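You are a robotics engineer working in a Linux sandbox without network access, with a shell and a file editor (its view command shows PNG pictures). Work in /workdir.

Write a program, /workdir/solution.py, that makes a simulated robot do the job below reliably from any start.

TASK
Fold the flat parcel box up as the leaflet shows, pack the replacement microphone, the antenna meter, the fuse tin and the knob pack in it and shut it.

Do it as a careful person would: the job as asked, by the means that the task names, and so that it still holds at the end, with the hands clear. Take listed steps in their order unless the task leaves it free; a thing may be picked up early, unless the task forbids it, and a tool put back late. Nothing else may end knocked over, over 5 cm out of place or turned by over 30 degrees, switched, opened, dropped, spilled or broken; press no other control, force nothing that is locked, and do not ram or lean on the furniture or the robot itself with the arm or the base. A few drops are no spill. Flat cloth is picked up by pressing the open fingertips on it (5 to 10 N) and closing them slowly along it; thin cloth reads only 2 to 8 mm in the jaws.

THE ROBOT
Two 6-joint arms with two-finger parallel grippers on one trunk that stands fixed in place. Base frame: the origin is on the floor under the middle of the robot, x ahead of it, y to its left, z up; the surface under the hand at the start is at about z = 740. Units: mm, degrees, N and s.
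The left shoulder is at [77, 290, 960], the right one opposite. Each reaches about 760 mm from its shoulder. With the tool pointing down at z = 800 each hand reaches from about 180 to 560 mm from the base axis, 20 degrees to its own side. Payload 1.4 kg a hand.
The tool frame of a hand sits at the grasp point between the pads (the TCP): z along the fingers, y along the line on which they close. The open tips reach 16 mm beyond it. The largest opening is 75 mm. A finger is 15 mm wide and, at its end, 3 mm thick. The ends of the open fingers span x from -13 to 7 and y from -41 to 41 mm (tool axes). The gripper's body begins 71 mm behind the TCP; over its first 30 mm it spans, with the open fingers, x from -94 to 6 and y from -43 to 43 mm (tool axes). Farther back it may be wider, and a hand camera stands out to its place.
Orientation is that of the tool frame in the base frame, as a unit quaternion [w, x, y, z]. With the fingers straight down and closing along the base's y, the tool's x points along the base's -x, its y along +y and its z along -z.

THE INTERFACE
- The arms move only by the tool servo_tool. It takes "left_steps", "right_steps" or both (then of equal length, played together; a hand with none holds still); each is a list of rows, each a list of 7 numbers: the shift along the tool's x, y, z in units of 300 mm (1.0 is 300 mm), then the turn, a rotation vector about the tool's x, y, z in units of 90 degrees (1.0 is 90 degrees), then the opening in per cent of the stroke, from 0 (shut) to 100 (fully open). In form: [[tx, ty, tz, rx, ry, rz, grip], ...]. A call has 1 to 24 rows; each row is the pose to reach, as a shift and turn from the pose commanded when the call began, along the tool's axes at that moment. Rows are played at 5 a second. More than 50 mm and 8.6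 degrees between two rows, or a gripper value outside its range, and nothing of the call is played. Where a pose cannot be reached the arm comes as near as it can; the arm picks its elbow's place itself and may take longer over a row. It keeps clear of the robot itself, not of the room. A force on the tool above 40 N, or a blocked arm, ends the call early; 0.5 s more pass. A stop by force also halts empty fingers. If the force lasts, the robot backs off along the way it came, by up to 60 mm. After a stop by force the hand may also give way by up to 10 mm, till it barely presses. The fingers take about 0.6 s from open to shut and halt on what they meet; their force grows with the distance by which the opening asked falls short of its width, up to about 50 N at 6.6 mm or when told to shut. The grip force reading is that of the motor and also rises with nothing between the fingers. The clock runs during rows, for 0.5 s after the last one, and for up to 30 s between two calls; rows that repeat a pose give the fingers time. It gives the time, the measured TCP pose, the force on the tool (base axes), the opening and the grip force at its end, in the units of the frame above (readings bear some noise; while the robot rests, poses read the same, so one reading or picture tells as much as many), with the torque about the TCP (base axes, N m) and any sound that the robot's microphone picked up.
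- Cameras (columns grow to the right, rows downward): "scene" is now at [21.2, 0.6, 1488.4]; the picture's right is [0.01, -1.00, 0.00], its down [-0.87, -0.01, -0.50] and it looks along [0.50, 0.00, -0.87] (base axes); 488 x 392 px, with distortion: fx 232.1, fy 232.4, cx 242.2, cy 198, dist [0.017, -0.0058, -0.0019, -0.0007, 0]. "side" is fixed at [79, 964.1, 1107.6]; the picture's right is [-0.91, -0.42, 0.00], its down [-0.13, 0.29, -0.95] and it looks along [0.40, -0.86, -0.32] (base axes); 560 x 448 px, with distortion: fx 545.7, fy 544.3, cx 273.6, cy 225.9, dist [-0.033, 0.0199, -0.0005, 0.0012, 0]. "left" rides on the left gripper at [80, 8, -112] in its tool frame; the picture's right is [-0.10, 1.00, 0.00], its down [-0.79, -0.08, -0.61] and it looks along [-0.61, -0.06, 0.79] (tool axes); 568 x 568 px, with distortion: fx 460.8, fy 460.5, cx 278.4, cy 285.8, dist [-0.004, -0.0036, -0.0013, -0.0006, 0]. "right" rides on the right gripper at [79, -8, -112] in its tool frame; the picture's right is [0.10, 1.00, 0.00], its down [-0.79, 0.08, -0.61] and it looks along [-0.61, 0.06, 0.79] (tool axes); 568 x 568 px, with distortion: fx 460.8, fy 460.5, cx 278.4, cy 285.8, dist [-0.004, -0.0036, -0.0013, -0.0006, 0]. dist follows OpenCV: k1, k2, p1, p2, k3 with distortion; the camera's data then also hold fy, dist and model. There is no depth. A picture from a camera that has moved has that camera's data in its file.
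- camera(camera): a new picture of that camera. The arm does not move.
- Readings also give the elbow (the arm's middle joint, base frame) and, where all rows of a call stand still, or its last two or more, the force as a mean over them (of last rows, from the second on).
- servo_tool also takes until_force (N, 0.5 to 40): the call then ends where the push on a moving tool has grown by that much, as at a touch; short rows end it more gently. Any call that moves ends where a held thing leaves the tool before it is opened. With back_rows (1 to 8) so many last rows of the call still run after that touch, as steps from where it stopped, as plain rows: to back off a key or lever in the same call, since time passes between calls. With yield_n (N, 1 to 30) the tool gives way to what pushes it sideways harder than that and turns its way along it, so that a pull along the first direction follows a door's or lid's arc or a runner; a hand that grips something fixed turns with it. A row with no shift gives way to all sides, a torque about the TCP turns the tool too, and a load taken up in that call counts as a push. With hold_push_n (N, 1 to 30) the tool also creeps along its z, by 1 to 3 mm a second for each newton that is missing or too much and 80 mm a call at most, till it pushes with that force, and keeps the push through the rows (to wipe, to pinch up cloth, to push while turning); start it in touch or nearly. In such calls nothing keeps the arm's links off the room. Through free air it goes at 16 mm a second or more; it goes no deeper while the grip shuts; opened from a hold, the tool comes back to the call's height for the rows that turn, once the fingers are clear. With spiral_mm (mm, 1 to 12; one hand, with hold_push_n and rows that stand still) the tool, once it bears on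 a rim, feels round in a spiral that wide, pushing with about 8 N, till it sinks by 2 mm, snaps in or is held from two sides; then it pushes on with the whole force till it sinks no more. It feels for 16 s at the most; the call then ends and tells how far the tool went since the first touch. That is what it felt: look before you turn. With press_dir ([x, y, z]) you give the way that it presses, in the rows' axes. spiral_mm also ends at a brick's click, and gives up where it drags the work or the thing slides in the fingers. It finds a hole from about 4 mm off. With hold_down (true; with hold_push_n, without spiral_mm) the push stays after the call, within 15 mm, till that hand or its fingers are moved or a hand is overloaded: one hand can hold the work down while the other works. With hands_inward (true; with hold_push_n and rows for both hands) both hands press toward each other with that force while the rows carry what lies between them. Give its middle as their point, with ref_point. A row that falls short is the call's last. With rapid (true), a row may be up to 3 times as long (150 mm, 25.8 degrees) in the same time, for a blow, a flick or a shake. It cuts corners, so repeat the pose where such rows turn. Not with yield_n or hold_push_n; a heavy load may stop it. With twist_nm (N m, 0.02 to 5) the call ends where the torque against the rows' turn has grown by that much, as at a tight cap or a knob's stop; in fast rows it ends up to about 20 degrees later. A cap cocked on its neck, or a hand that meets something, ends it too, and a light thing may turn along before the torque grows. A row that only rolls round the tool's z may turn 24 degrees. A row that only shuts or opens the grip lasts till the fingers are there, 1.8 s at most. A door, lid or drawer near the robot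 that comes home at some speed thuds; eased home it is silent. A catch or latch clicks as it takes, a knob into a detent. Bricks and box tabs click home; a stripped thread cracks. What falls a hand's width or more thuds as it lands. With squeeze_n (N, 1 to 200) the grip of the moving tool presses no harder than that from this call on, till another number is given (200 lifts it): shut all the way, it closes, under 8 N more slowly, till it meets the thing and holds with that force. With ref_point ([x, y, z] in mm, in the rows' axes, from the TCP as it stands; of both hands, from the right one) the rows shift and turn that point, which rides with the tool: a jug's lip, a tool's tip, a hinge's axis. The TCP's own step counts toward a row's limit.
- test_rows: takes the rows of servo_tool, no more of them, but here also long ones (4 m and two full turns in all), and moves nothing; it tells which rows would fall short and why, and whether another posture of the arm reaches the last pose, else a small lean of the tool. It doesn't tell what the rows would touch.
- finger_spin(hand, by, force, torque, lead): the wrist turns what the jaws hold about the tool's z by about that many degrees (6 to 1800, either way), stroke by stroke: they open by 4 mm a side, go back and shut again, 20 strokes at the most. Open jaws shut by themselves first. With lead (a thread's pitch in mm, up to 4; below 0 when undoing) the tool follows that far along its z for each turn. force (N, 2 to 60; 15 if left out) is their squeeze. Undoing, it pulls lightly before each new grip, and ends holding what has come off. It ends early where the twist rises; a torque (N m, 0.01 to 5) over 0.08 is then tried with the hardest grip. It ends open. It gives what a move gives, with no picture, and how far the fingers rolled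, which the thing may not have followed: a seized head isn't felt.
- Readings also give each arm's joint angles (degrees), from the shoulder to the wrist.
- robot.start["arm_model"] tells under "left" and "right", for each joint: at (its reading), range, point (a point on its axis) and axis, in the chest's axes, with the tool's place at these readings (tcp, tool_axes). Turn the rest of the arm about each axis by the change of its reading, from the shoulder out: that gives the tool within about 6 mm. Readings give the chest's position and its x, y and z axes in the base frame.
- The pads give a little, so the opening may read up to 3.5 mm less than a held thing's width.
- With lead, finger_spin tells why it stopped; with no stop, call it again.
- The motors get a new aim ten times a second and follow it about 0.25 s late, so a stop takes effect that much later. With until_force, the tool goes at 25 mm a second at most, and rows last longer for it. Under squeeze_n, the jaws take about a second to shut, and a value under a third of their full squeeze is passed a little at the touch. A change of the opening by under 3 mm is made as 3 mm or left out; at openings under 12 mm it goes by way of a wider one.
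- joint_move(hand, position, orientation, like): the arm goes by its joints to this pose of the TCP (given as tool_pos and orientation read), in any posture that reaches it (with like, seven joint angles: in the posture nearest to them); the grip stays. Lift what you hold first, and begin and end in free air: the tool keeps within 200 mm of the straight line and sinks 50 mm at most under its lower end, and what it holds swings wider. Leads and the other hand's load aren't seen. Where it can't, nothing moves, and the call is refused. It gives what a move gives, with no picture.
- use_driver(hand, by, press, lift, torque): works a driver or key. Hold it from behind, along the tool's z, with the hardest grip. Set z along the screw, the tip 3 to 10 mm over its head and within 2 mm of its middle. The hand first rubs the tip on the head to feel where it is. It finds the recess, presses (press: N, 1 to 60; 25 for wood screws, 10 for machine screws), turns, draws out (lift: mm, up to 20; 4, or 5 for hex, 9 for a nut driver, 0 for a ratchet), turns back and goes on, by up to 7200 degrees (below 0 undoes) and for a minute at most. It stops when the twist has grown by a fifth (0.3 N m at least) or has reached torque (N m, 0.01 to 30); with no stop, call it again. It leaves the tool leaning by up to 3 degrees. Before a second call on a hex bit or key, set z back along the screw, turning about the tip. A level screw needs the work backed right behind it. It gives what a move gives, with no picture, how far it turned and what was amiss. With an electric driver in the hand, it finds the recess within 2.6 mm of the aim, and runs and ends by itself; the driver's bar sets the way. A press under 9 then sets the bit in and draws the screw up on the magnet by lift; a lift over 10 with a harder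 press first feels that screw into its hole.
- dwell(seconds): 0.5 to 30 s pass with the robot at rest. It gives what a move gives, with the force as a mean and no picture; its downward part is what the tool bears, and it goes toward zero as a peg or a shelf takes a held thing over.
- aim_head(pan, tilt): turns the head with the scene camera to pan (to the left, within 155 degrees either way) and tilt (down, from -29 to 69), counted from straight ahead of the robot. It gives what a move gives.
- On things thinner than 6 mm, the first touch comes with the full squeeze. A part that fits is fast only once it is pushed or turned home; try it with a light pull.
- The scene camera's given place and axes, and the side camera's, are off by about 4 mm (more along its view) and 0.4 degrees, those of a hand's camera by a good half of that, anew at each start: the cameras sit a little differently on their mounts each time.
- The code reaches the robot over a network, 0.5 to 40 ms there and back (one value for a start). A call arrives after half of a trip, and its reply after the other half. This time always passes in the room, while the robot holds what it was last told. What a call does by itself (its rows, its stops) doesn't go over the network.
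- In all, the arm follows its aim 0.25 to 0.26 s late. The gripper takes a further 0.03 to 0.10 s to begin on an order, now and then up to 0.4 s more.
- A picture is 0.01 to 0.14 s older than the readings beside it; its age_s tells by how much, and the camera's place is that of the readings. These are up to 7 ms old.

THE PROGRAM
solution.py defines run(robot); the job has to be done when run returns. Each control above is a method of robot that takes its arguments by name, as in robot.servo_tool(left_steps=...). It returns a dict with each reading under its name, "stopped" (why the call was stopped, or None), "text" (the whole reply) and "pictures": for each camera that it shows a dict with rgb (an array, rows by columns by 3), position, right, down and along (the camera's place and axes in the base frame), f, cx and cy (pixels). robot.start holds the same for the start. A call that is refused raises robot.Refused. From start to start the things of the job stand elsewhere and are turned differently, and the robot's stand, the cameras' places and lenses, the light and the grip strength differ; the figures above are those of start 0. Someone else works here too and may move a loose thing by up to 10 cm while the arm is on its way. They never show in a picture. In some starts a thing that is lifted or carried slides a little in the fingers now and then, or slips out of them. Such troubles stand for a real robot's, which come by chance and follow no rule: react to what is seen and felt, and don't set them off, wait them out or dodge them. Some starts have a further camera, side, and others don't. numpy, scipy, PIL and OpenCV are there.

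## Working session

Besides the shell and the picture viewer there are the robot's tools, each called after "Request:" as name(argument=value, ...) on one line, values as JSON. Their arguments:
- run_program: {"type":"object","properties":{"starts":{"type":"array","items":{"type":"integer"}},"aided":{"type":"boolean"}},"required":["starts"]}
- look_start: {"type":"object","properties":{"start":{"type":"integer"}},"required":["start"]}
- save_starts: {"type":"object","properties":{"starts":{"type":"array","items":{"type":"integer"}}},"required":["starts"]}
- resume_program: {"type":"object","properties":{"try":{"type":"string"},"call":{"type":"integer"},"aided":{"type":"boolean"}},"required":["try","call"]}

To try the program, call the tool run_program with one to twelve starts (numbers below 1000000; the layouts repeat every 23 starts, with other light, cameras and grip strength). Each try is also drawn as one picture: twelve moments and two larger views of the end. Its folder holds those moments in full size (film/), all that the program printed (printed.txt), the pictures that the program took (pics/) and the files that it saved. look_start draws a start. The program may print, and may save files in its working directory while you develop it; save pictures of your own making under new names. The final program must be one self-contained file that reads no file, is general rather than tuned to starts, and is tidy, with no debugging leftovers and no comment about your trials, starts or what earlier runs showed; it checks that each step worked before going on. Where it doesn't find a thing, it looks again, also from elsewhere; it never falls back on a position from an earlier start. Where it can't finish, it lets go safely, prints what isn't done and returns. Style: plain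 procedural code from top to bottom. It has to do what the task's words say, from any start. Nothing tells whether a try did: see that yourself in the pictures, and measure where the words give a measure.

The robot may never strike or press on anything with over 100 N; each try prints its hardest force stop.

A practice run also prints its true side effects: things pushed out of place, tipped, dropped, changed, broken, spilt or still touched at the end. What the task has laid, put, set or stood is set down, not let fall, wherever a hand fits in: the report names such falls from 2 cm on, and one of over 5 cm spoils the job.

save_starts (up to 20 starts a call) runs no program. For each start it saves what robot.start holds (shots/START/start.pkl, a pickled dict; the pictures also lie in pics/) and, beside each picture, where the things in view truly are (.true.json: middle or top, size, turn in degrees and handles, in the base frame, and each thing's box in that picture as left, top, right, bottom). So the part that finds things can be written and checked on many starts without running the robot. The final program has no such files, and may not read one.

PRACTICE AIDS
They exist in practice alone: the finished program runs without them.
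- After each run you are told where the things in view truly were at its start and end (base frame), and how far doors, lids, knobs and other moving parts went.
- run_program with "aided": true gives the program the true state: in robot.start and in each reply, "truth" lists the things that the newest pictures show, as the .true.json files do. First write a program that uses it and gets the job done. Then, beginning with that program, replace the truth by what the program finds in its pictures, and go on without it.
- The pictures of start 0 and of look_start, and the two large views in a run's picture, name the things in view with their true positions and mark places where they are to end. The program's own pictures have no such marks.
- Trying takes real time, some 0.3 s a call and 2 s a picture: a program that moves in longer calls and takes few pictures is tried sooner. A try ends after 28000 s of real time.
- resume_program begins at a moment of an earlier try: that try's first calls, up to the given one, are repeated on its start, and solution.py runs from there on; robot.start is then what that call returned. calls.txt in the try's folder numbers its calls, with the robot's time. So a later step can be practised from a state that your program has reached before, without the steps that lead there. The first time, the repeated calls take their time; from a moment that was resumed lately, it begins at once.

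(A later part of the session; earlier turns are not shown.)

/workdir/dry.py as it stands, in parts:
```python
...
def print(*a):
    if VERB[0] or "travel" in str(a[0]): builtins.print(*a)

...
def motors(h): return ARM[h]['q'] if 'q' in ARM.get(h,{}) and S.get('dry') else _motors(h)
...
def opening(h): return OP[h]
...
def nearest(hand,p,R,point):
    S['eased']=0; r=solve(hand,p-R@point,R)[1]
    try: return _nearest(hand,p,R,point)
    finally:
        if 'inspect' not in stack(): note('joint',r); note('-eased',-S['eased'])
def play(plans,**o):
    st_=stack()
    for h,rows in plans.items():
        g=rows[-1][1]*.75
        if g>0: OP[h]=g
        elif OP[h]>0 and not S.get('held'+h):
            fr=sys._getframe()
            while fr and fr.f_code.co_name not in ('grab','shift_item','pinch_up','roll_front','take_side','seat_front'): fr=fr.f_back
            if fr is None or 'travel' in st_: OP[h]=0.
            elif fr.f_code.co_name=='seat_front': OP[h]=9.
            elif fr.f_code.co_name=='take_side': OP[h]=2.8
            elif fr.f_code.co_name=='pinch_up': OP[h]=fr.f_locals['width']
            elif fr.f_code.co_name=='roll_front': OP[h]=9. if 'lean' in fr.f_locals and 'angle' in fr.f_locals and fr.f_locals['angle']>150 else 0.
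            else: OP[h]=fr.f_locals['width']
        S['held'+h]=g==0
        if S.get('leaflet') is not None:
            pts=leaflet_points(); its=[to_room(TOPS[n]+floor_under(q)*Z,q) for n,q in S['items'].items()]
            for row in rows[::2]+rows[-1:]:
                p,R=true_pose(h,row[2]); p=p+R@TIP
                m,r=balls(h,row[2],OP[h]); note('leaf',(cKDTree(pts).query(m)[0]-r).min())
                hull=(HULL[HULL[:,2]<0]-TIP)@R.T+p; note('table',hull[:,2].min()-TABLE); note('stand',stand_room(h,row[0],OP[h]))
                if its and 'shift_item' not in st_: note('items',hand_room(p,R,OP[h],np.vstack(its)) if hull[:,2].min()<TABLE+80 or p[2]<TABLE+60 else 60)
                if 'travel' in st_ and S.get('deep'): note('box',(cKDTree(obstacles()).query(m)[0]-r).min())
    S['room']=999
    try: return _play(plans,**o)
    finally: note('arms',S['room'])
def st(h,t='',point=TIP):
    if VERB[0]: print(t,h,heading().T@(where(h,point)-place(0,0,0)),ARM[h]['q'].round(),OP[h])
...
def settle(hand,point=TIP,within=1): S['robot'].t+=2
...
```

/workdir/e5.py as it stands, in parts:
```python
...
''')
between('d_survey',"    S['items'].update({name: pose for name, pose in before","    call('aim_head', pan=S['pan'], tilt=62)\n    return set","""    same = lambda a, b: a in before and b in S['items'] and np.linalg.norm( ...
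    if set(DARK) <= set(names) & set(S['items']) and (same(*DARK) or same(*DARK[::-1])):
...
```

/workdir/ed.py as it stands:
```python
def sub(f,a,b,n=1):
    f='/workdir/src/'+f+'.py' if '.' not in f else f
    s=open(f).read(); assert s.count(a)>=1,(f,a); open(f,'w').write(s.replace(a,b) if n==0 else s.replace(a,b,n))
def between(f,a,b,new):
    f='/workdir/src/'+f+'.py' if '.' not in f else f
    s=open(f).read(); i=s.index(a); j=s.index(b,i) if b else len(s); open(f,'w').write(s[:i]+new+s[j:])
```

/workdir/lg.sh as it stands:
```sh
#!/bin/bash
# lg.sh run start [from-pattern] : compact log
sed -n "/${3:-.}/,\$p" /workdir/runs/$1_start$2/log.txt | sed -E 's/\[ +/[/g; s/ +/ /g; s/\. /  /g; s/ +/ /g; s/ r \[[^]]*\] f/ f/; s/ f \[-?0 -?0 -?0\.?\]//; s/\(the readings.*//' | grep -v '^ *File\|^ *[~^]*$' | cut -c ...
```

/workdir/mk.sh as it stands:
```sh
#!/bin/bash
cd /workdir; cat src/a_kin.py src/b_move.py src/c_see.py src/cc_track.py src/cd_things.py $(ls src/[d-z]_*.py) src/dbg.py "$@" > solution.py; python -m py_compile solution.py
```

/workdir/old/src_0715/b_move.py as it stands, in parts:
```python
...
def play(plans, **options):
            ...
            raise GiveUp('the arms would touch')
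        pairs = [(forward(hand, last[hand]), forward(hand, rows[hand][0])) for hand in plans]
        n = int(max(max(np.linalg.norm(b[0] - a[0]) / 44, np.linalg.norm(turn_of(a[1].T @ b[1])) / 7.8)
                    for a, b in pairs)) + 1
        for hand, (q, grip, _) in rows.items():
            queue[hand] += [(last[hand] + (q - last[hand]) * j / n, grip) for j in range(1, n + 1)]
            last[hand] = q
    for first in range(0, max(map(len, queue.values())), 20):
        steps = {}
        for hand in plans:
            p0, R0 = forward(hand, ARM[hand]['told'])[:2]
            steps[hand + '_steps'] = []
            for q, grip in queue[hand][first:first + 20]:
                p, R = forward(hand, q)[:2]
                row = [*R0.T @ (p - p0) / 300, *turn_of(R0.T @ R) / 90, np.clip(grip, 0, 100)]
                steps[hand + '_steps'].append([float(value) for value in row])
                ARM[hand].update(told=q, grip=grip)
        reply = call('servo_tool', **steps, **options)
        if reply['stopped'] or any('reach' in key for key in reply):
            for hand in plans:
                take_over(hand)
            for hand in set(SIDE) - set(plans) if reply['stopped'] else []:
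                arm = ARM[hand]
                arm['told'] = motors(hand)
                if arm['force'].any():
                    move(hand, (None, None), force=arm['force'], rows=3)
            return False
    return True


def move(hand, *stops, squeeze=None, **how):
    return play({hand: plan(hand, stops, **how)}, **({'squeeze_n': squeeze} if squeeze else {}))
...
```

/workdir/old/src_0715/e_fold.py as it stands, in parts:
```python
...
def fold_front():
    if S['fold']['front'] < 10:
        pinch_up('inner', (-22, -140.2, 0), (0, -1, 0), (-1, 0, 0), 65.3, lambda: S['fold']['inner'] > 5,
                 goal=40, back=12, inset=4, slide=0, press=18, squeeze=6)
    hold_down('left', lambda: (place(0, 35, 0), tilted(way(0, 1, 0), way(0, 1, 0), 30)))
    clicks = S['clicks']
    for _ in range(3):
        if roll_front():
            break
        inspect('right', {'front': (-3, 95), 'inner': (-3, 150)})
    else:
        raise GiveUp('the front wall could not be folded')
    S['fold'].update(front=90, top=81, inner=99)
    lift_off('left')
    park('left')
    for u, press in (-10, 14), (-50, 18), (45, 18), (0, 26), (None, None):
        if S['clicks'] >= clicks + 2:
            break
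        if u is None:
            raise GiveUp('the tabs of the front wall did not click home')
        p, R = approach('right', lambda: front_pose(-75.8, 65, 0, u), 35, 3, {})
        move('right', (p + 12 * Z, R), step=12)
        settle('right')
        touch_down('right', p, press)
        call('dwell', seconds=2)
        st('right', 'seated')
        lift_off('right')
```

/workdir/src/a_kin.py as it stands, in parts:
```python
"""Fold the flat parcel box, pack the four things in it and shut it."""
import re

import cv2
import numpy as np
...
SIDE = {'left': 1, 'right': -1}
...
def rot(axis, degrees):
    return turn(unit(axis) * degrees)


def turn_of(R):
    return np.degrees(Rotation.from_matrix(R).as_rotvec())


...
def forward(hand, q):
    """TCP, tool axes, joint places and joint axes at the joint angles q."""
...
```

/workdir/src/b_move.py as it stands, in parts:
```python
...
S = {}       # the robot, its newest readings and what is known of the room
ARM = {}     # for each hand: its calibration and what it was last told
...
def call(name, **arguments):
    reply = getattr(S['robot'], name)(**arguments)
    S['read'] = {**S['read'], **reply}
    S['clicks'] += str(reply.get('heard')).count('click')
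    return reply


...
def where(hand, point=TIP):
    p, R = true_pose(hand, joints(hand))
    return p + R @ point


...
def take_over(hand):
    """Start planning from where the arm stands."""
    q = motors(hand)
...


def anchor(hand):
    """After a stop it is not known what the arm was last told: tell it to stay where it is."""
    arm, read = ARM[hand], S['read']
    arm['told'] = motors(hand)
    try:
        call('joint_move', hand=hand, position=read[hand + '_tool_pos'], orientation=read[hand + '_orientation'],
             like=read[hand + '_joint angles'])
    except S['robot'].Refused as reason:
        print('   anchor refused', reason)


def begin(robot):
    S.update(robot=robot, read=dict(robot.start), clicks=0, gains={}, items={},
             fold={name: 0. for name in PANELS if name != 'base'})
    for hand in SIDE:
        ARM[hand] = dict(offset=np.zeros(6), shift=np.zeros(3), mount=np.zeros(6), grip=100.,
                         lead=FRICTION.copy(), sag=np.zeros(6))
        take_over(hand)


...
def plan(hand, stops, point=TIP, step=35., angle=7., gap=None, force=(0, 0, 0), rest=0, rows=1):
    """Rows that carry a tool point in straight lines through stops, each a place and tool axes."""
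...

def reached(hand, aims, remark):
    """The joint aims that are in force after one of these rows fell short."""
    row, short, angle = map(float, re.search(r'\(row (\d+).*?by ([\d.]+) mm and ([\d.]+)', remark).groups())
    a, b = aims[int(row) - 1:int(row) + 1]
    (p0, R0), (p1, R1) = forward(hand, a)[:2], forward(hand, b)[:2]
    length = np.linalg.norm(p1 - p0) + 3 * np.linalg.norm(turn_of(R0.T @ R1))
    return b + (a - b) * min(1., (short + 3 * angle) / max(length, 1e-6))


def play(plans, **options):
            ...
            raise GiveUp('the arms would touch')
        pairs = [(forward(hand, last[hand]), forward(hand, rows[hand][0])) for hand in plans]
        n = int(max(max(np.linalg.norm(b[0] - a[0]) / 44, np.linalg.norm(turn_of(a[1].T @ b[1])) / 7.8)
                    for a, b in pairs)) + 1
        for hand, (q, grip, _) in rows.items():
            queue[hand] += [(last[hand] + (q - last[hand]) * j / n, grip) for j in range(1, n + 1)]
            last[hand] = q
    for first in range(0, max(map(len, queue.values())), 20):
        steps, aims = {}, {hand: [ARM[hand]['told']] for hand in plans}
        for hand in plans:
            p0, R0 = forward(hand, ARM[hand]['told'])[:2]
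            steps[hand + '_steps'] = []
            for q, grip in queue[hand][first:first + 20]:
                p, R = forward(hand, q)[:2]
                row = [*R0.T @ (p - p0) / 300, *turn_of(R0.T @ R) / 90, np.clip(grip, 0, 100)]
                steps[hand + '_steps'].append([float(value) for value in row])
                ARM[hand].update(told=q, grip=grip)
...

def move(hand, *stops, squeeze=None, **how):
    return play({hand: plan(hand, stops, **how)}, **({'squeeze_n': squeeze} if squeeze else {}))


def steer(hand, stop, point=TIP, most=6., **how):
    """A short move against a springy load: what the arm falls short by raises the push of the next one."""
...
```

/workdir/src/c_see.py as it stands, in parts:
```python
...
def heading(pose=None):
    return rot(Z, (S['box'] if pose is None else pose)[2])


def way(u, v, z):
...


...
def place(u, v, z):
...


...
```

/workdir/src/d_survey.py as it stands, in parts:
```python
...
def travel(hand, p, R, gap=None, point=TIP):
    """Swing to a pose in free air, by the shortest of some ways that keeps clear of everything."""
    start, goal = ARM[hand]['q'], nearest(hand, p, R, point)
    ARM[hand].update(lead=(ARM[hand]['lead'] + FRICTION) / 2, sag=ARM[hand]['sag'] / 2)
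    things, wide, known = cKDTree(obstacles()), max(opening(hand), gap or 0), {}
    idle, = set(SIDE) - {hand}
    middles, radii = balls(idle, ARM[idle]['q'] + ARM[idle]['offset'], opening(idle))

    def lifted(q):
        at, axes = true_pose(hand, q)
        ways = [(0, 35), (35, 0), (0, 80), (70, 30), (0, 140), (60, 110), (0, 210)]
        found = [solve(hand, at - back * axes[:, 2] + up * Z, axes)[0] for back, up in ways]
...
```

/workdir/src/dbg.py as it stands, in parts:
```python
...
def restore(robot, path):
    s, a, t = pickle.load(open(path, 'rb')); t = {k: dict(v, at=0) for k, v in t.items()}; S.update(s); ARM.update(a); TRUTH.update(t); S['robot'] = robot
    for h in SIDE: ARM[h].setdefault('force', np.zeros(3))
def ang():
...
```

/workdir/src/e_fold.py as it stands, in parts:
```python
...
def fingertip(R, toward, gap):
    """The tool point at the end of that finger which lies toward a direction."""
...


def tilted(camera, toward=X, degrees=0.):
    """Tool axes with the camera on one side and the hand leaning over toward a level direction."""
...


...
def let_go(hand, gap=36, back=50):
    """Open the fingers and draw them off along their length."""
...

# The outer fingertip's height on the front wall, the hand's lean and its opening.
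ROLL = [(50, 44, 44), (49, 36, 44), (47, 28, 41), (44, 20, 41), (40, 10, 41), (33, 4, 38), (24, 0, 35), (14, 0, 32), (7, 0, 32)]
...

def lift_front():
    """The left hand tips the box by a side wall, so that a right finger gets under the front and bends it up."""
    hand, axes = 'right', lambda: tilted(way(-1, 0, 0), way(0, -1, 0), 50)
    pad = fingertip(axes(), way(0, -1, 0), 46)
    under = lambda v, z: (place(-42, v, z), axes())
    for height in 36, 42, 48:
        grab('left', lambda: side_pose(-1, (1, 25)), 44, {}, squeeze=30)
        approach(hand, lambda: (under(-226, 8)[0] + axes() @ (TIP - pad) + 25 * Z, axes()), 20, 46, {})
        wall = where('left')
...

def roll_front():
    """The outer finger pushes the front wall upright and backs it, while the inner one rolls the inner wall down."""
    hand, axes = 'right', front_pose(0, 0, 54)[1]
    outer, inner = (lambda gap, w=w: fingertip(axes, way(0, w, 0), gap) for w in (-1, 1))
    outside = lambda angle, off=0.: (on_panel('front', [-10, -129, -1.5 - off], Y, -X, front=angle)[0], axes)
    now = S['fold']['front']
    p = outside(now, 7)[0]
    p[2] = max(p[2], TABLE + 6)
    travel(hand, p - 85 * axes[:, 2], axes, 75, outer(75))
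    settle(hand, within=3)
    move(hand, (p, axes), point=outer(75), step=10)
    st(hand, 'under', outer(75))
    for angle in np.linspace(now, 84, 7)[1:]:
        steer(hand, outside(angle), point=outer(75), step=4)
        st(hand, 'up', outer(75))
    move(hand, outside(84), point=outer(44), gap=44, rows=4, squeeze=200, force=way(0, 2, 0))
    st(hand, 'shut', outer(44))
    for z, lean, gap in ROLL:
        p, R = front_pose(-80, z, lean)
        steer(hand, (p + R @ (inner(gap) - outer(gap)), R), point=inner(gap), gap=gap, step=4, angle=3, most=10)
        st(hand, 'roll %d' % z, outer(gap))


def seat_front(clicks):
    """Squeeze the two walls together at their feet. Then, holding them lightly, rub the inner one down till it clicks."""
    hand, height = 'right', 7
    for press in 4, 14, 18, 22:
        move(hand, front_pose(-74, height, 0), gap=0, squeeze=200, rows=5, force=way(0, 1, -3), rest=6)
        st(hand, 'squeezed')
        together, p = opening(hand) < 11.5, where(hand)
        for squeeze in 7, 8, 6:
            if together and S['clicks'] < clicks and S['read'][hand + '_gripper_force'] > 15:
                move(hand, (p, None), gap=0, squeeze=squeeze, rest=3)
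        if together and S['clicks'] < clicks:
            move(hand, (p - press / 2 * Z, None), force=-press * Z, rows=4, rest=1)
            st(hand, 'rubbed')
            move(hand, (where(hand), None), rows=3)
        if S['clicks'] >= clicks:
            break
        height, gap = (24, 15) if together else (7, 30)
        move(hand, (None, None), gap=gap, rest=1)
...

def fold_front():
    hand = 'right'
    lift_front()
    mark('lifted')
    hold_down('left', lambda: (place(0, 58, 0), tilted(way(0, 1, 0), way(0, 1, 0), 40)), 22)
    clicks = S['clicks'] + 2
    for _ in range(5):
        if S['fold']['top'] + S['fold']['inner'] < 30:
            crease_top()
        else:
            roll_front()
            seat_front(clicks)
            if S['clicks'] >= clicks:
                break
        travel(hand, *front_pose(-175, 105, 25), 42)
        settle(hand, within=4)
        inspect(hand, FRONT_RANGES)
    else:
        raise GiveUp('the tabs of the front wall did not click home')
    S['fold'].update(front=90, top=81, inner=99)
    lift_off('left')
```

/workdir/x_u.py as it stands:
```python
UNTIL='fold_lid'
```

```bash
cd /workdir && python - <<'E'
from ed import *
between('e_fold', "# The outer fingertip's height on the front wall", "def lift_front():", '''# The outer fingertip's way (v and height) and the hand's lean, as the front wall is raised and the inner one rolled in.
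ROLL = [(-168, 18, 54), (-155, 28, 54), (-142, 36, 54), (-129, 41, 54), (-116, 44, 54), (-104, 45, 54), (-94, 46, 52),
        (-86, 47, 48), (-80, 48, 44), (-80, 48, 36), (-80, 46, 28), (-80, 43, 20), (-80, 38, 10), (-80, 31, 4),
        (-80, 22, 0), (-80, 13, 0), (-80, 6, 0), (-80, 6, 0)]
FRONT_RANGES = {'front': (0, 95), 'inner': (-55, 95)}


def front_pose(v, z, lean, u=-10, pitch=15):
    return place(u, v, z), rot(way(0, 1, 0), -pitch) @ tilted(way(-1, 0, 0), way(0, -1, 0), lean)


''')
between('e_fold', "def roll_front():", "def fold_front():", '''def roll_front():
    """The inner finger pushes the wall up and rolls it in; the outer one follows and backs it. Tells if it went well."""
    hand, gap = 'right', 42
    outer, inner = (fingertip(front_pose(0, 0, 0)[1], way(0, w, 0), gap) for w in (-1, 1))
    travel(hand, *front_pose(-205, 40, 54, pitch=20), gap, outer)
    settle(hand, within=3)
    move(hand, front_pose(-185, 18, 54, pitch=20), point=outer, step=10, squeeze=200)
    for v, z, lean in ROLL:
        p, R = front_pose(v, z, lean, pitch=20)
        steer(hand, (p + R @ (inner - outer), R), point=inner, step=4, angle=3, most=10)
        st(hand, 'roll %d %d' % (v, z), outer)
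        _, v, z = heading().T @ (where(hand, outer) - place(0, 0, 0))
        if z > 60 or v > -73:
            break
    return z < 30 and v < -73


def seat_front(clicks):
    """Squeeze the two walls together at their feet. Then, holding them lightly, rub the inner one down till it clicks."""
    hand, height = 'right', 6
    for press in 4, 14, 18, 22:
        move(hand, front_pose(-74, height, 0, pitch=20), gap=0, squeeze=200, rows=4, force=way(0, 1, -3), rest=6)
        st(hand, 'squeezed')
        together, p = 7 < opening(hand) < 11.5, where(hand)
        if opening(hand) <= 7:
            return
        for squeeze in 7, 8, 6:
            if together and S['clicks'] < clicks and S['read'][hand + '_gripper_force'] > 15:
                move(hand, (None, None), gap=0, squeeze=squeeze, rest=3)
        if together and S['clicks'] < clicks:
            move(hand, (p - press / 2 * Z, None), force=-press * Z, rows=4, rest=1)
            st(hand, 'rubbed')
        height, gap = (24, 15) if together else (6, 30)
        move(hand, (None, None), gap=gap, rest=2)
        if S['clicks'] >= clicks:
            return
        move(hand, front_pose(gap / 2 - 81, height, 0, pitch=20), force=way(0, 1, 0), rows=3)


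''')
sub('e_fold', '''            roll_front()
            seat_front(clicks)
            if S['clicks'] >= clicks:
                break
''', '''            if roll_front():
                seat_front(clicks)
            move(hand, (where(hand), None), gap=max(34, opening(hand)), rows=3, rest=2)
            let_go(hand, opening(hand), 80)
            if S['clicks'] >= clicks:
                break
''')
between('b_move', "def anchor(hand):", "def begin(robot):", '''def anchor(hand):
    """After a stop it is not known what the arm was last told: tell it to stay where it is."""
    arm, read = ARM[hand], S['read']
    arm.update(told=motors(hand), adrift=False)
    try:
        call('joint_move', hand=hand, position=read[hand + '_tool_pos'], orientation=read[hand + '_orientation'],
             like=read[hand + '_joint angles'])
    except S['robot'].Refused as reason:
        print('   anchor refused', reason)
        arm['adrift'] = True


''')
between('b_move', "def reached(hand, aims, remark):", "def play(plans", "")
between('b_move', "        steps, aims = {}, ", "def move(hand", '''        steps = {}
        for hand in plans:
            p0, R0 = forward(hand, ARM[hand]['told'])[:2]
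            steps[hand + '_steps'] = []
            for q, grip in queue[hand][first:first + 20]:
                p, R = forward(hand, q)[:2]
                row = [*R0.T @ (p - p0) / 300, *turn_of(R0.T @ R) / 90, np.clip(grip, 0, 100)]
                steps[hand + '_steps'].append([float(value) for value in row])
                ARM[hand].update(told=q, grip=grip)
        reply = call('servo_tool', **steps, **options)
        if reply['stopped'] or any('out of reach' in key for key in reply):
            S['stop'] = str(reply['stopped'])
            for hand in plans:
                take_over(hand)
            for hand in SIDE if reply['stopped'] else plans:
                anchor(hand)
                if ARM[hand]['force'].any():
                    move(hand, (None, None), force=ARM[hand]['force'], rows=3)
            return False
    return True


''')
sub('b_move', '''    return play({hand: plan(hand, stops, **how)}, **({'squeeze_n': squeeze} if squeeze else {}))''',
'''    """Plan and play. The robot also stops when the card merely slides in the fingers: then go on."""
    for _ in range(3):
        if play({hand: plan(hand, stops, **how)}, **({'squeeze_n': squeeze} if squeeze else {})):
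            return True
        if 'left the tool' not in S['stop'] or len(stops) > 1:
            break
    return False''')
sub('b_move', "import re\n", "") if False else None
sub('a_kin', "import re\n\n", "")
sub('b_move', "grip=100.,\n", "grip=100., adrift=False,\n")
sub('d_survey', '''    start, goal = ARM[hand]['q'], nearest(hand, p, R, point)
''', '''    if ARM[hand]['adrift']:
        anchor(hand)
    start, goal = ARM[hand]['q'], nearest(hand, p, R, point)
''')
sub('dbg', "ARM[h].setdefault('force', np.zeros(3))", "ARM[h].setdefault('adrift', False)")
E
grep -n "re\.\(search\|match\|find\)" src/*.py; grep -n "if move(\|if not move(\|= move(\|and move(\|or move(" src/*.py; cat src/g_items.py; cat dry.py
```

```text
# ---------------------------------------------------------------- handling the things

PAD = np.array([-2., 0, 8])         # the point between the pads that holds a thing's middle
OVER = 82.                          # how high a thing is lifted to pass over the box's walls
SLOTS = {'antenna meter': (38, 30), 'fuse tin': (-51, 32), 'knob pack': (46, -25), 'microphone': (-41, -23)}
GRIPS = sorted(((side + twist, pitch, roll) for side in (0, 180) for twist in (0, -14, 14, -27, 27)
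                for pitch in (0, 8, 16, 20, 24, 28, 34, 40, 45, -10, -20, -28) for roll in (0, -6, 6, -12, 12)),
               key=lambda grip: abs((grip[0] + 90) % 180 - 90) / 2 + abs(grip[1] - 8) / 4 + abs(grip[2]))


def grip_pose(name, pose, spin, pitch, roll=0):
    """The fingertips' place and the tool's axes for holding a thing that lies at this pose."""
    R = rot(Z, pose[2] + spin) @ rot(X, roll) @ rot(Y, pitch) @ frame(-Z, X)
    height = max(ITEMS[name][0][2] / 2 + 2, 11 + 28 * np.sin(np.radians(abs(roll))))
    return to_room((floor_under(pose) + height) * Z, pose) + R @ (TIP - PAD), R


def aloft(p, R, inside):
    """Where a held thing is carried: clear of the other things or, to go in or out of the box, of its walls."""
    return p + 45 * Z - inside * (OVER - 45) * R[:, 2] / -R[2, 2]


def workable(hand, name, pose, grip, gap, points, room):
    """Whether a hand gets to a thing at this pose with this grip, and away again."""
    p, R = grip_pose(name, pose, *grip)
    stops = (p, p + OVER * Z) if floor_under(pose) else (p, p - 65 * R[:, 2], aloft(p, R, False), aloft(p, R, True))
    return all(room_at(hand, at, R) > 4 for at in stops) and hand_room(p, R, gap, points) > room


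def plan_move(name, goals, hands=('right', 'left')):
    """A hand and its grip on a thing as it lies, and the first of the goals at which it can set it down."""
    pose, points, width = S['items'][name], obstacles(name), ITEMS[name][0][1]
    for hand in hands:
        tried = set()
        for spin, pitch, roll in GRIPS:
            gap = width + 9 if floor_under(pose) else 75 if spin % 180 or roll else width + 24
            if (spin // 90 in (1, 2), pitch) in tried or not workable(
                    hand, name, pose, (spin, pitch, roll), gap, points, -3 if floor_under(pose) else 3):
                continue
            tried.add((spin // 90 in (1, 2), pitch))
            for goal in goals:
                spare, room = (5, -3) if floor_under(goal) else (18, 6)
                if workable(hand, name, goal, (round(spin / 180) * 180, pitch), width + spare, points, room):
                    return hand, (spin, pitch, roll), gap, goal
    return None


def sight(hand, name, reach=35, picture=None):
    """Find a thing in a hand's picture, near where it is thought to be."""
    picture, pose = picture or photo(hand), S['items'][name]
    names = [other for other in DARK if other not in S['packed']] if name in DARK and not floor_under(pose) else []
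    fits = {other: fit_item(picture, other, pose, reach, picture['hidden'], floor_under(pose)) for other in {name, *names}}
    best = max(fits, key=lambda other: fits[other][1] + .05 * (other == name))
    found, score = fits[best]
    sighted(name, best, found, score)
    if score < (.5 if name in DARK else .75):
        return False
    S['items'][name], S['items'][best] = S['items'][best], found
    return best == name


def shift_item(name, goals):
    """Take a thing and set it down at one of the goals. Tells whether it is still known where it is."""
    width, hover, hands = ITEMS[name][0][1], None, ('right', 'left')
    for _ in range(5):
        choice = plan_move(name, goals, hands)
        if choice is None:
            return hover is not None
        hand, grip, gap, goal = choice
        p, R = grip_pose(name, S['items'][name], *grip)
        if hover and hand == hands[0] and np.linalg.norm(p - hover[0]) < 14 and np.linalg.norm(turn_of(R @ hover[1].T)) < 16:
            break
        hover, hands = (p, R), (hand, *set(SIDE) - {hand})
        park(hands[1])
        travel(hand, p + OVER * Z if floor_under(S['items'][name]) else p - 65 * R[:, 2], R, gap)
        settle(hand, within=3)
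        if not sight(hand, name):
            return False
    else:
        return True
    move(hand, (p + 60 * Z if floor_under(S['items'][name]) else p - 35 * R[:, 2], R), gap=gap, step=20)
    settle(hand, within=2)
    move(hand, (p, R), step=8, rest=1)
    st(hand, 'around %s %s' % (name, grip))
    held = np.linalg.norm(where(hand) - p) < 8
    if held:
        move(hand, (None, None), gap=0, squeeze=25, rest=4)
        st(hand, 'took')
        held = width - 10 < opening(hand) < width + 6 and carry_item(hand, name, grip, goal)
    if held:
        move(hand, (where(hand), None))
    move(hand, (None, None), gap=min(75, max(opening(hand), width - 4) + (9 if held and floor_under(goal) else 18)), rest=2)
    p, R = true_pose(hand, ARM[hand]['q'])
    p = p + R @ TIP
    move(hand, (p + 30 * Z, R), step=8)
    move(hand, (p + OVER * Z if floor_under(goal) and held else p + 30 * Z - 45 * R[:, 2], R), step=20)
    move(hand, (None, None), gap=75)
    settle(hand, within=3)
    picture = photo(hand)
    found = sight(hand, name, 30, picture)
    if found and held and floor_under(goal):
        look(hand, picture=picture)
    return found


def carry_item(hand, name, grip, goal):
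    """Lift a held thing, bring it to its goal and set it down. Tells whether it stayed in the fingers."""
    start, inside = S['items'][name], floor_under(goal) > 0
    kept = lambda: opening(hand) > ITEMS[name][0][1] - 10
    p, R = grip_pose(name, start, *grip)
    move(hand, (p + 10 * Z, R), step=5, rest=2)
    if kept():
        stops = [p + OVER * Z] if floor_under(start) else [aloft(p, R, False), aloft(p, R, inside)]
        move(hand, *[(stop, R) for stop in stops], step=15)
    if not kept():
        return False
    pose = lambda goal: grip_pose(name, goal, round(grip[0] / 180) * 180, grip[1])
    p, R = pose(goal)
    play({hand: sweep_joints(hand, nearest(hand, p + (OVER if inside else 45) * Z, R, TIP))})
    settle(hand, within=2)
    st(hand, 'over')
    S['items'][name] = goal
    if not kept():
        return False
    if inside:
        slot, picture = in_box(goal), photo(hand)
        blot(picture, picture['hidden'], corners_of(name, goal, 8) + (where(hand) - p)[2] * Z)
        look(hand, picture=picture)
        S['items'][name] = np.r_[place(*slot[:2], 0)[:2], S['box'][2] + slot[2]]
        p, R = pose(S['items'][name])
    move(hand, (p + (70 if inside else 32) * Z, R), step=15)
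    settle(hand, within=1.5)
    move(hand, (p + 12 * Z, R), step=10)
    move(hand, (p + Z, R), step=3, rest=1)
    st(hand, 'down')
    return kept()


def way_room(name, pose):
    """How far a thing lies from where the box, and the fingers that fold it, will have to go."""
    stations = [S['box'] + (S['work'] - S['box']) * share for share in np.linspace(0, 1, 6)]
    shapes = [to_room(np.c_[BLANK, np.zeros(len(BLANK))], pose)[:, :2] for pose in stations] + [[(345, -56), (410, -56)]]
    hull = cv2.convexHull(np.vstack(shapes).astype(np.float32))
    corners = corners_of(name, pose)[:4, :2]
    rim = np.vstack([np.linspace(a, b, 4, endpoint=False) for a, b in zip(corners, np.roll(corners, 1, 0))])
    return -max(cv2.pointPolygonTest(hull, tuple(point), True) for point in rim)


def lies_free(name, pose, others, room):
    """Whether a thing at this pose would lie on the table with this much room to the others."""
    on_table = (corners_of(name, pose)[:, :2] > np.subtract(S['table'], 4)).all()
    return on_table and others.query(to_room(TOPS[name][::3], pose)[:, :2])[0].min() > room


def free_spots(name):
    """Poses on the table at which a thing may wait: out of the way, apart from the others and easy to pack from."""
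    near, right = S['table']
    others = [to_room(TOPS[other], pose) for other, pose in S['items'].items() if other != name]
    others = cKDTree(np.vstack(others + [leaflet_points()])[:, :2])
    spots = []
    for x in np.arange(max(near + 35, 270), 620, 15):
        for y in np.arange(20, max(right + 25, -330), -12):
            reach = np.hypot(x - 60, y + 300)
            for yaw in (0, 30, 60, 90, -30) if reach < 470 else (0, 30) if reach < 570 else ():
                pose = np.array([x, y, yaw], float)
                if lies_free(name, pose, others, 16) and way_room(name, pose) > 20:
                    room = others.query(to_room(TOPS[name][::3], pose)[:, :2])[0].min()
                    cost = abs(reach - 400) / 12 + abs(yaw) / 10 + np.hypot(*(pose - S['items'][name])[:2]) / 25
                    spots.append((cost - min(room, 36) - min(x - near, y - right, 50) / 2, pose))
    spots = [pose for cost, pose in sorted(spots, key=lambda spot: spot[0])]
    return [pose + [0, 0, flip] for pose in spots[:12] + spots[12::6][:20] for flip in (0, 180)]


def drag_item(name):
    """Press the shut fingertips on a thing that cannot be taken where it lies and draw it to a better place."""
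    hand, points = 'right', obstacles(name)
    top = lambda: to_room(ITEMS[name][0][2] * Z, S['items'][name])
    others = cKDTree(points[points[:, 2] < TABLE + 70, :2])
    toward = unit(np.r_[np.subtract((440, -170), top()[:2]), 0])
    shifts = [length * rot(Z, angle) @ toward for length in (90, 50) for angle in (0, -25, 25, -50, 50, -75, 75)]
    shifts = [shift for shift in shifts if all(
        lies_free(name, S['items'][name] + share * shift, others, 8 * share) for share in (.3, .6, 1))]
    axes = [leaning(hand, top(), spin, pitch) for pitch in (15, 25, 35, 42, 50, 0, -15) for spin in (90, -90, 0)]
    axes = [R for R in axes for shift in shifts[:1] if all(
        room_at(hand, p, R) > 5 and hand_room(p, R, 0, points) > 4 for p in (top(), top() + 50 * Z, top() + shift))]
    if floor_under(S['items'][name]) or not axes:
        return False
    park('left')
    travel(hand, top() + 50 * Z, axes[0], 0)
    settle(hand, within=3)
    if sight(hand, name):
        move(hand, (top() + 14 * Z, None), step=15)
        settle(hand, within=2)
        p = touch_down(hand, top(), 5)
        st(hand, 'drag')
        move(hand, (p + shifts[0], None), step=5, force=2 * unit(shifts[0]) - 5 * Z)
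        st(hand, 'dragged')
        lift_off(hand)
        S['items'][name] = S['items'][name] + shifts[0]
    find_loose()
    return True


def find_loose():
    """Find the things that are not packed yet: on the table, else in the box."""
    names = [name for name in ITEMS if name not in S['packed']]
    if find_items(names):
        return
    for name in set(names) - set(S['items']):
        S['items'][name] = S['box'].copy()
        pose = viewpoint('right', place(0, 0, 0), 0, 20, 0, 270)
        if not (pose and travel('right', *pose, 75) and sight('right', name, 75)):
            raise GiveUp('the %s was not found' % name)


def move_aside(name):
    """Take a thing to a free spot. Tells whether there was a way to try."""
    spots = free_spots(name)
    if plan_move(name, spots) is None:
        return False
    if not shift_item(name, spots):
        find_loose()
    return True


def clear_table():
    """Move aside the things that lie where the box is to be folded."""
    for _ in range(10):
        find_loose()
        names = sorted((name for name in ITEMS if way_room(name, S['items'][name]) < 14),
                       key=lambda name: S['items'][name][1])
        if not names:
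            return
        if not any([move_aside(name) for name in names]) and not any(drag_item(name) for name in names):
            break
    raise GiveUp('there is no room to fold the box')


def lies_packed(name):
    """Whether a thing lies in the box, clear of where the lid's wings and flap will go."""
    corners = (corners_of(name, S['items'][name]) - place(0, 0, 0)) @ heading()
    return (np.abs(corners[:, 0]) < 89).all() and (np.abs(corners[:, 1] - 4) < 67).all()


def lies_neatly(name):
    u, v, yaw = in_box(S['items'][name]) - [*SLOTS[name], 0]
    return max(abs(u), abs(v)) < 8 and abs((yaw + 90) % 180 - 90) < 12


def pack():
    find_loose()
    tries = dict.fromkeys(SLOTS, 0)
    for _ in range(20):
        loose = sorted((name for name in SLOTS if name not in S['packed']), key=lambda name: -floor_under(S['items'][name]))
        if not loose:
            park('right')
            strays = spot_items(photo('scene'), list(ITEMS))
            if not strays:
                return
            S['items'].update(strays)
            S['packed'] -= set(strays)
            continue
        slots = {name: [np.r_[place(*SLOTS[name], 0)[:2], S['box'][2] + flip] for flip in (0, 180)] for name in loose}
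        name = next((name for name in loose if plan_move(name, slots[name], ('right',))), None)
        if name is None:
            if not any(move_aside(name) for name in loose) and not any(drag_item(name) for name in loose):
                break
        elif not shift_item(name, slots[name]):
            find_loose()
        for name in [name for name in loose if floor_under(S['items'][name])]:
            tries[name] += 1
            if lies_packed(name) and (lies_neatly(name) or tries[name] > 2 or not plan_move(name, slots[name], ('right',))):
                S['packed'].add(name)
    raise GiveUp('not all the things could be packed')
exec(open("/workdir/lib.py").read())
import inspect as _insp, builtins, traceback, os
TN={'replacement microphone':'microphone','antenna meter':'antenna meter','fuse tin':'fuse tin','knob pack':'knob pack'}
def layout(i):
    f='v/lay%d.pkl'%i
    if os.path.exists(f): return pickle.load(open(f,'rb'))
    s=pickle.load(open(f'shots/{i}/start.pkl','rb'))
    class R: start=s
    begin(R)
    p=prepare(s['pictures']['scene'],'scene',{h:(joints(h),opening(h)) for h in SIDE})
    T={}
    for cam in ('side','left','right','scene'):
        if os.path.exists(f'shots/{i}/pics/000_{cam}.true.json'): T.update({t['name']:t for t in json.load(open(f'shots/{i}/pics/000_{cam}.true.json'))['things']})
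    b=T['flat parcel box']; S['box']=np.r_[b['centre'][:2],b['yaw']]
    L=T.get('box leaflet')
    s.pop('pictures')
    d=dict(start=s,box=S['box'],table=find_table(p),L=L,items={n:np.r_[T[k]['centre'][:2],T[k]['yaw']+90] for k,n in TN.items()},seen=find_leaflet(p))
    pickle.dump(d,open(f,'wb')); return d
STAT={}; VERB=[0]
def print(*a):
    if VERB[0] or "travel" in str(a[0]): builtins.print(*a)

def stack():
    f=sys._getframe(); out=[]
    while f: out.append(f.f_code.co_name); f=f.f_back
    return out
TOP=('learn_arms','clear_table','slide_blank','pinch_side','sweep_side','hold_down','fold_ear','pinch_up','roll_front','lift_front','crease_top','seat_front','carry_box','raise_lid','fold_wing','fold_flap','pack','shut_lid','fold_front','park')
def tag():
    s=stack(); t=[n for n in s if n in TOP]
    return (t[-1] if t and t[-1] in ('slide_blank','raise_lid','clear_table','pack') else t[0] if t else 'other')+('.t' if 'travel' in s else '')
def note(key,v):
    d=STAT.setdefault(tag(),{}); d[key]=min(d.get(key,999),v)
class Fake:
    class Refused(Exception): pass
    def __init__(s,start): s.start=start; s.t=0; s.n=0
    def servo_tool(s,**a):
        s.t+=.5+.2*max(len(v) for k,v in a.items() if 'steps' in k); s.n+=1
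        return dict(stopped=None,t=s.t,heard='click, click' if 'seat_front' in stack() else '')
    def dwell(s,seconds): s.t+=seconds; return dict(stopped=None,t=s.t)
    def aim_head(s,**a): return {}
OP={'left':75.,'right':75.}
_motors=motors
def motors(h): return ARM[h]['q'] if 'q' in ARM.get(h,{}) and S.get('dry') else _motors(h)
def joints(h): return motors(h)
def opening(h): return OP[h]
_play=play; _nearest=nearest
def nearest(hand,p,R,point):
    S['eased']=0; r=solve(hand,p-R@point,R)[1]
    try: return _nearest(hand,p,R,point)
    finally:
        if 'inspect' not in stack(): note('joint',r); note('-eased',-S['eased'])
def play(plans,**o):
    st_=stack()
    for h,rows in plans.items():
        g=rows[-1][1]*.75
        if g>0: OP[h]=g
        elif OP[h]>0 and not S.get('held'+h):
            fr=sys._getframe()
            while fr and fr.f_code.co_name not in ('grab','shift_item','pinch_up','roll_front','take_side','seat_front'): fr=fr.f_back
            if fr is None or 'travel' in st_: OP[h]=0.
            elif fr.f_code.co_name=='seat_front': OP[h]=9.
            elif fr.f_code.co_name=='take_side': OP[h]=2.8
            elif fr.f_code.co_name=='pinch_up': OP[h]=fr.f_locals['width']
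            elif fr.f_code.co_name=='roll_front': OP[h]=9. if 'lean' in fr.f_locals and 'angle' in fr.f_locals and fr.f_locals['angle']>150 else 0.
            else: OP[h]=fr.f_locals['width']
        S['held'+h]=g==0
        if S.get('leaflet') is not None:
            pts=leaflet_points(); its=[to_room(TOPS[n]+floor_under(q)*Z,q) for n,q in S['items'].items()]
            for row in rows[::2]+rows[-1:]:
                p,R=true_pose(h,row[2]); p=p+R@TIP
                m,r=balls(h,row[2],OP[h]); note('leaf',(cKDTree(pts).query(m)[0]-r).min())
                hull=(HULL[HULL[:,2]<0]-TIP)@R.T+p; note('table',hull[:,2].min()-TABLE); note('stand',stand_room(h,row[0],OP[h]))
                if its and 'shift_item' not in st_: note('items',hand_room(p,R,OP[h],np.vstack(its)) if hull[:,2].min()<TABLE+80 or p[2]<TABLE+60 else 60)
                if 'travel' in st_ and S.get('deep'): note('box',(cKDTree(obstacles()).query(m)[0]-r).min())
    S['room']=999
    try: return _play(plans,**o)
    finally: note('arms',S['room'])
def st(h,t='',point=TIP):
    if VERB[0]: print(t,h,heading().T@(where(h,point)-place(0,0,0)),ARM[h]['q'].round(),OP[h])
def look(camera,ranges=None,spread=5,picture=None):
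    S['robot'].t+=3
    if 'front' in (ranges or {}):
        S['lifts']=S.get('lifts',0)+1
    if 'inner' in (ranges or {}) and S['fold']['inner']>5: S['fold']['inner']=7
    if 'flap' in (ranges or {}) and 'fold_flap' in stack() and S['fold']['flap']>50: S['fold'].update(back=25,lid=33,flap=55)
    return True
def mark(n): pass
def settle(hand,point=TIP,within=1): S['robot'].t+=2
def sight(hand,name,reach=35,picture=None): return True
def photo(n): return {'hidden':np.zeros(1)}
def blot(*a): pass
def spot_items(*a): return {}
def match_item(picture,name,c,*a): return c,1.
def find_items(names):
    for h in SIDE: park(h)
    for n in names: S['items'].setdefault(n,LAY['items'][n])
    return True
def survey():
    play({hand: sweep_joints(hand, nearest(hand, *rest_pose(hand), TIP), 75) for hand in SIDE})
    S['box']=LAY['box'].copy(); x=max(to_room(np.c_[BLANK,0*BLANK[:,0]])[:,0].max()+25,555)
    S.update(table=LAY['table'],leaflet=LAY.get('leaflet',np.array([[x,S['box'][1]-130],[x,S['box'][1]+290]])),pan=15)
def start_dry(i):
    global LAY
    S.clear(); ARM.clear(); LAY=layout(i); S.clear(); ARM.clear(); STAT.clear(); OP.update(left=75.,right=75.)
    begin(Fake(LAY['start'])); S['dry']=1
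LIM={'joint':0,'-eased':-.1,'leaf':25,'table':12,'stand':16,'items':1,'arms':13,'box':8}
def report(lim=LIM):
    return ' | '.join(t+' '+' '.join('%s=%d'%(k,v) for k,v in d.items() if v<lim[k]) for t,d in STAT.items() if any(v<lim[k] for k,v in d.items()))
def snap(): return pickle.dumps(({k:v for k,v in S.items()},ARM,OP))
def back(s):
    a,b,c=pickle.loads(s); S.clear(); S.update(a); ARM.update(b); OP.update(c); STAT.clear()
def dry(i,steps=None,quiet=True):
    start_dry(i); t=time.time(); msg=''
    try:
        for f in steps or [f for f,_ in STEPS]: f()
    except GiveUp as e: msg='GIVEUP %s in %s'%(e,[x.name for x in traceback.extract_tb(e.__traceback__)][1:6])
    builtins.print(i,'t=%d calls=%d cpu=%d'%(S['robot'].t,S['robot'].n,time.time()-t),msg,report())
if __name__=='__main__':
    for i in map(int,sys.argv[1:]): dry(i)
```

```bash
cd /workdir && python - <<'E'
from ed import *
sub('e_fold', '''            move(hand, (where(hand), None), gap=max(34, opening(hand)), rows=3, rest=2)
            let_go(hand, opening(hand), 80)
''', '''            let_go(hand, 42, 80)
''')
E
./mk.sh x_u.py; python dry.py 3 9 2>&1 | tail
```

```text
3 t=1244 calls=463 cpu=10  
9 t=1198 calls=442 cpu=10  sweep_side.t leaf=23 | sweep_side leaf=0 | pinch_up.t leaf=20 | pinch_up leaf=-8 | hold_down stand=10 | crease_top.t stand=5
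```

Request:
resume_program(try="053_start3", call=474, aided=true)

```text
start 3: the program ran to its end; ended at 914 s after 132 calls; force stops 0; side effects: none; picture: runs/059_start3/film.png
truly, at the start (base frame, mm): flat parcel box middle [463.0, 265.0, 741.0], turned 30.0 degrees; replacement microphone middle [578.0, -190.0, 752.0], turned -159.0 degrees; flat parcel box inside top [462.0, 266.0, 743.0], turned 30.0 degrees; antenna meter middle [294.0, 49.0, 751.0], turned -95.0 degrees; fuse tin middle [435.0, -74.0, 749.0], turned -24.0 degrees; knob pack middle [554.0, -66.0, 750.0], turned -92.0 degrees; flat parcel box left side middle [353.0, 202.0, 741.0], turned to 0.0 degrees (shut 90.0, open 0.0); flat parcel box left back ear middle [301.0, 293.0, 741.0], turned to 0.0 degrees (shut 90.0, open 0.0); flat parcel box back wall middle [409.0, 360.0, 741.0], turned to -0.0 degrees (shut 90.0, open 0.0); flat parcel box left front ear middle [405.0, 110.0, 741.0], turned to -0.0 degrees (shut 90.0, open 0.0); flat parcel box front wall middle [518.0, 169.0, 741.0], turned to -0.0 degrees (shut 90.0, open 0.0); flat parcel box left lid wing middle [255.0, 397.0, 741.0], turned to 0.0 degrees (shut 90.0, open 0.0); flat parcel box lid middle [357.0, 451.0, 741.0], turned to -0.0 degrees (shut 90.0, open 0.0); flat parcel box wall top middle [534.0, 140.0, 741.0], turned to -0.0 degrees (shut 90.0, open 0.0); flat parcel box right side middle [574.0, 328.0, 741.0], turned to -0.0 degrees (shut 90.0, open 0.0); flat parcel box right back ear middle [522.0, 419.0, 741.0], turned to 0.0 degrees (shut 90.0, open 0.0)
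truly, at the end (base frame, mm): flat parcel box middle [401.0, 169.0, 741.0], turned 0.0 degrees; replacement microphone middle [578.0, -190.0, 752.0], turned -159.0 degrees; flat parcel box inside top [401.0, 171.0, 743.0], turned 0.0 degrees; antenna meter middle [435.0, -200.0, 751.0], turned -91.0 degrees; fuse tin middle [407.0, -116.0, 749.0], turned -92.0 degrees; knob pack middle [554.0, -66.0, 750.0], turned -92.0 degrees; flat parcel box wall top middle [400.0, 93.0, 803.0], turned to 80.3 degrees (shut 90.0, open 0.0); flat parcel box left front ear middle [333.0, 93.0, 773.0], turned to 89.6 degrees (shut 90.0, open 0.0); flat parcel box right back ear middle [469.0, 245.0, 773.0], turned to 87.5 degrees (shut 90.0, open 0.0); flat parcel box inner wall middle [400.0, 97.0, 774.0], turned to 98.9 degrees (shut 90.0, open 0.0); flat parcel box back wall middle [402.0, 279.0, 742.0], turned to 0.1 degrees (shut 90.0, open 0.0); flat parcel box front wall middle [400.0, 90.0, 772.0], turned to 89.6 degrees (shut 90.0, open 0.0); flat parcel box left back ear middle [334.0, 246.0, 773.0], turned to 87.3 degrees (shut 90.0, open 0.0); flat parcel box left side middle [304.0, 170.0, 772.0], turned to 88.7 degrees (shut 90.0, open 0.0); flat parcel box right side middle [498.0, 168.0, 772.0], turned to 88.7 degrees (shut 90.0, open 0.0); flat parcel box right front ear middle [468.0, 92.0, 773.0], turned to 89.6 degrees (shut 90.0, open 0.0)
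truly, parts that move: flat parcel box left side turns from 90 (shut) to 0 (open) degrees: 0 at the start, 0 to 90.3 on the way, 88.7 at the end; flat parcel box left back ear turns from 90 (shut) to 0 (open) degrees: 0 at the start, 0 to 87.4 on the way, 87.3 at the end; flat parcel box back wall turns from 90 (shut) to 0 (open) degrees: -0 at the start, -0 to 0.4 on the way, 0.1 at the end; flat parcel box left front ear turns from 90 (shut) to 0 (open) degrees: -0 at the start, -0 to 98 on the way, 89.6 at the end; flat parcel box front wall turns from 90 (shut) to 0 (open) degrees: -0 at the start, -1.1 to 90.7 on the way, 89.6 at the end; flat parcel box left lid wing turns from 90 (shut) to 0 (open) degrees: 0 at the start, 0 to 0 on the way, 0 at the end; flat parcel box lid turns from 90 (shut) to 0 (open) degrees: -0 at the start, -0.2 to -0 on the way, -0.2 at the end; flat parcel box wall top turns from 90 (shut) to 0 (open) degrees: -0 at the start, -0 to 108.3 on the way, 80.3 at the end
UNTIL t 914.1 calls 606
```

```bash
cd /workdir && ls runs | tail -2 && ./lg.sh 059 3 | sed -E 's/ box \[(.*)\]/ \1/' | cut -c1-170 | tail -n +25
```

```text
058_start3
059_start3
[534] crease r [-27.3 -136.3 7.9] e [-2.3 2.2 -1 ] f [2.4 1.5 -3.3] op 2.5 26.6 LFE=94 WT=107 400, 168, 741 0 0 ROOM 18
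[539] back r [-26.4 -114.2 54.8] e [-1.4 2.8 3.1] f [2.2 1.9 0 ] op 2.5 26.2 FW=50 IW=0 LFE=87 WT=60 401, 168, 741 0 0 ROOM 26
 look 548 right moved [-2.1 3.1 0.1] share 0.90 n 172 err [4.8 8.5 1.6] front 17/18 u1.0 s0.8 inner 5/2 u1.4 s0.7
[555] roll -168 18 r [-11.9 -170.4 19.2] e [-1.9 -2.4 1.2] f [0.3 0.9 -0.6] op 41.4 0.1 FW=20 WT=62 401, 168, 741 0 0 
[556] roll -155 28 r [-10.6 -157.5 24.6] e [-0.6 -2.5 -3.4] f [0.3 1 -0.2] op 41.4 0.1 FW=28 WT=70 401, 168, 741 0 0 
[557] roll -142 36 r [-8.5 -143.5 37 ] e [1.5 -1.5 1 ] f [0.2 1.5 -0.5] op 41.4 0.2 FW=32 IW=2 WT=80 401, 168, 741 0 0 
[558] roll -129 41 r [-8.3 -129.3 42.9] e [1.7 -0.3 1.9] f [0.2 1.8 -0.8] op 41.4 0.0 FW=41 WT=82 401, 168, 741 0 0 
[559] roll -116 44 r [-6.4 -123.2 45.1] e [3.6 -7.2 1.1] f [0.1 3.8 -1.7] op 41.8 0.3 FW=46 401, 168, 741 0 0 
[560] roll -104 45 r [-1.4 -102.9 58.2] e [8.6 1.1 13.2] f [-0.1 5 -3.4] op 41.4 0.1 FW=69 WT=62 401, 169, 741 0 0 
[561] roll -94 46 r [0 -84.4 63.2] e [10 9.6 17.2] f [-0.4 4.6 -4.8] op 41.4 0.1 FW=88 LFE=90 RFE=90 401, 169, 741 0 0 
 look 570 right moved [1.7 -2.1 -0.4] share 0.94 n 134 err [6.5 6.3 1.3] front 44/44 u1.5 s0.9 inner 5/1 u2.8 s0.9
[575] roll -168 18 r [-9.9 -166.1 21.6] e [0.1 1.9 3.6] f [0.1 0 -0.5] op 41.4 0.1 FW=43 IW=1 LFE=87 RFE=87 401, 169, 741 0 0 
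[576] roll -155 28 r [-13 -154.5 22.6] e [-3 0.5 -5.4] f [0.1 -0.8 0.5] op 41.4 0.1 401, 169, 741 0 0 
[577] roll -142 36 r [-9.2 -143.7 33.8] e [0.8 -1.7 -2.2] f [-0 -0.6 0.7] op 41.4 0.1 401, 169, 741 0 0 
[578] roll -129 41 r [-9.9 -131.5 39.3] e [0.1 -2.5 -1.7] f [-0 -0.1 0.6] op 41.4 0.1 FW=54 401, 169, 741 0 0 
[579] roll -116 44 r [-9.9 -116.7 45.7] e [0.1 -0.7 1.7] f [0.1 0.4 0.2] op 41.4 0.0 FW=63 401, 169, 741 0 0 
[580] roll -104 45 r [-8.8 -101.6 50.8] e [1.2 2.4 5.8] f [0.2 0.6 -0.5] op 41.4 0.1 FW=69 WT=67 401, 169, 741 0 0 
[581] roll -94 46 r [-8.4 -93.7 49.5] e [1.6 0.3 3.5] f [0.3 1 -1.1] op 41.8 0.3 FW=75 WT=69 401, 169, 741 0 0 
[582] roll -86 47 r [-8.5 -85.7 47.8] e [1.5 0.3 0.8] f [0.2 1.1 -1.1] op 41.8 0.5 FW=83 RFE=88 WT=71 401, 169, 741 0 0 
[583] roll -80 48 r [-9.4 -82 47.3] e [0.6 -2 -0.7] f [0.2 1.5 -1.3] op 41.8 0.4 FW=88 LFE=93 RFE=93 401, 169, 741 0 0 
[584] roll -80 48 r [-9.9 -79.3 49.9] e [0.1 0.7 1.9] f [0.3 1.7 -1.7] op 41.8 0.5 FW=90 IW=4 LFE=97 RFE=97 WT=73 401, 169, 741 0 0 
[585] roll -80 46 r [-10.8 -79.7 50.1] e [-0.8 0.3 4.1] f [0.7 2.2 -2.6] op 41.8 0.9 IW=8 WT=75 401, 169, 741 0 0 
[586] roll -80 43 r [-11.1 -79.5 52.6] e [-1.1 0.5 9.6] f [1.4 3.2 -4.6] op 41.8 0.8 IW=13 401, 169, 741 0 0 
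[587] roll -80 38 r [-11.1 -79.6 52.7] e [-1.1 0.4 14.7] f [2.3 4.2 -7.4] op 42.1 2.8 IW=27 WT=74 401, 169, 741 0 0 
[588] roll -80 31 r [-8.8 -80.6 28.1] e [1.2 -0.6 -2.9] f [2 4.1 -6.9] op 42.1 2.6 IW=37 LFE=91 LS=90 RFE=91 RS=90 WT=98 401, 169, 741 0 0 
[589] roll -80 22 r [-6.7 -80 21.4] e [3.3 -0 -0.6] f [1.7 4.1 -6.7] op 42.1 3.7 IW=43 401, 169, 741 0 0 ROOM 39
 NOTE 590 stopped in row 1 (right hand): the held thing left the tool; the commanded pose is now the measured one []
[594] roll -80 13 r [-7.3 -80 14.1] e [2.7 0 1.1] f [1.4 4.1 -6.8] op 42.5 4.9 IW=48 LFE=90 RFE=90 401, 169, 741 0 0 ROOM 39
[595] roll -80 6 r [-7.5 -80.1 5.5] e [2.5 -0.1 -0.5] f [1.1 4.1 -6.6] op 42.5 4.6 401, 169, 741 0 0 ROOM 38
[596] roll -80 6 r [-7.6 -80.3 4.7] e [2.4 -0.3 -1.3] f [0.8 4 -6.2] op 42.5 3.9 401, 169, 741 0 0 ROOM 38
[597] squeezed r [-6.7 -75.9 5.8] e [3.3 -1.9 -0.2] f [-0 1 -3.] op 8.3 51.1 IW=107 LS=88 RS=88 WT=72 401, 169, 741 0 0 
[599] rubbed r [-6.7 -76.8 4.7] e [-0 -0.9 0.9] f [0 0 -4.] op 9.4 9.0 IW=104 WT=75 401, 169, 741 0 0 
 NOTE 600 None [('heard', 'click, click')]
MARK fold_lid call 606 t 914.1
UNTIL FW=89 IW=98 LBE=87 LFE=89 LS=88 RBE=87 RFE=89 RS=88 WT=80 401, 169, 741 0 0
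```

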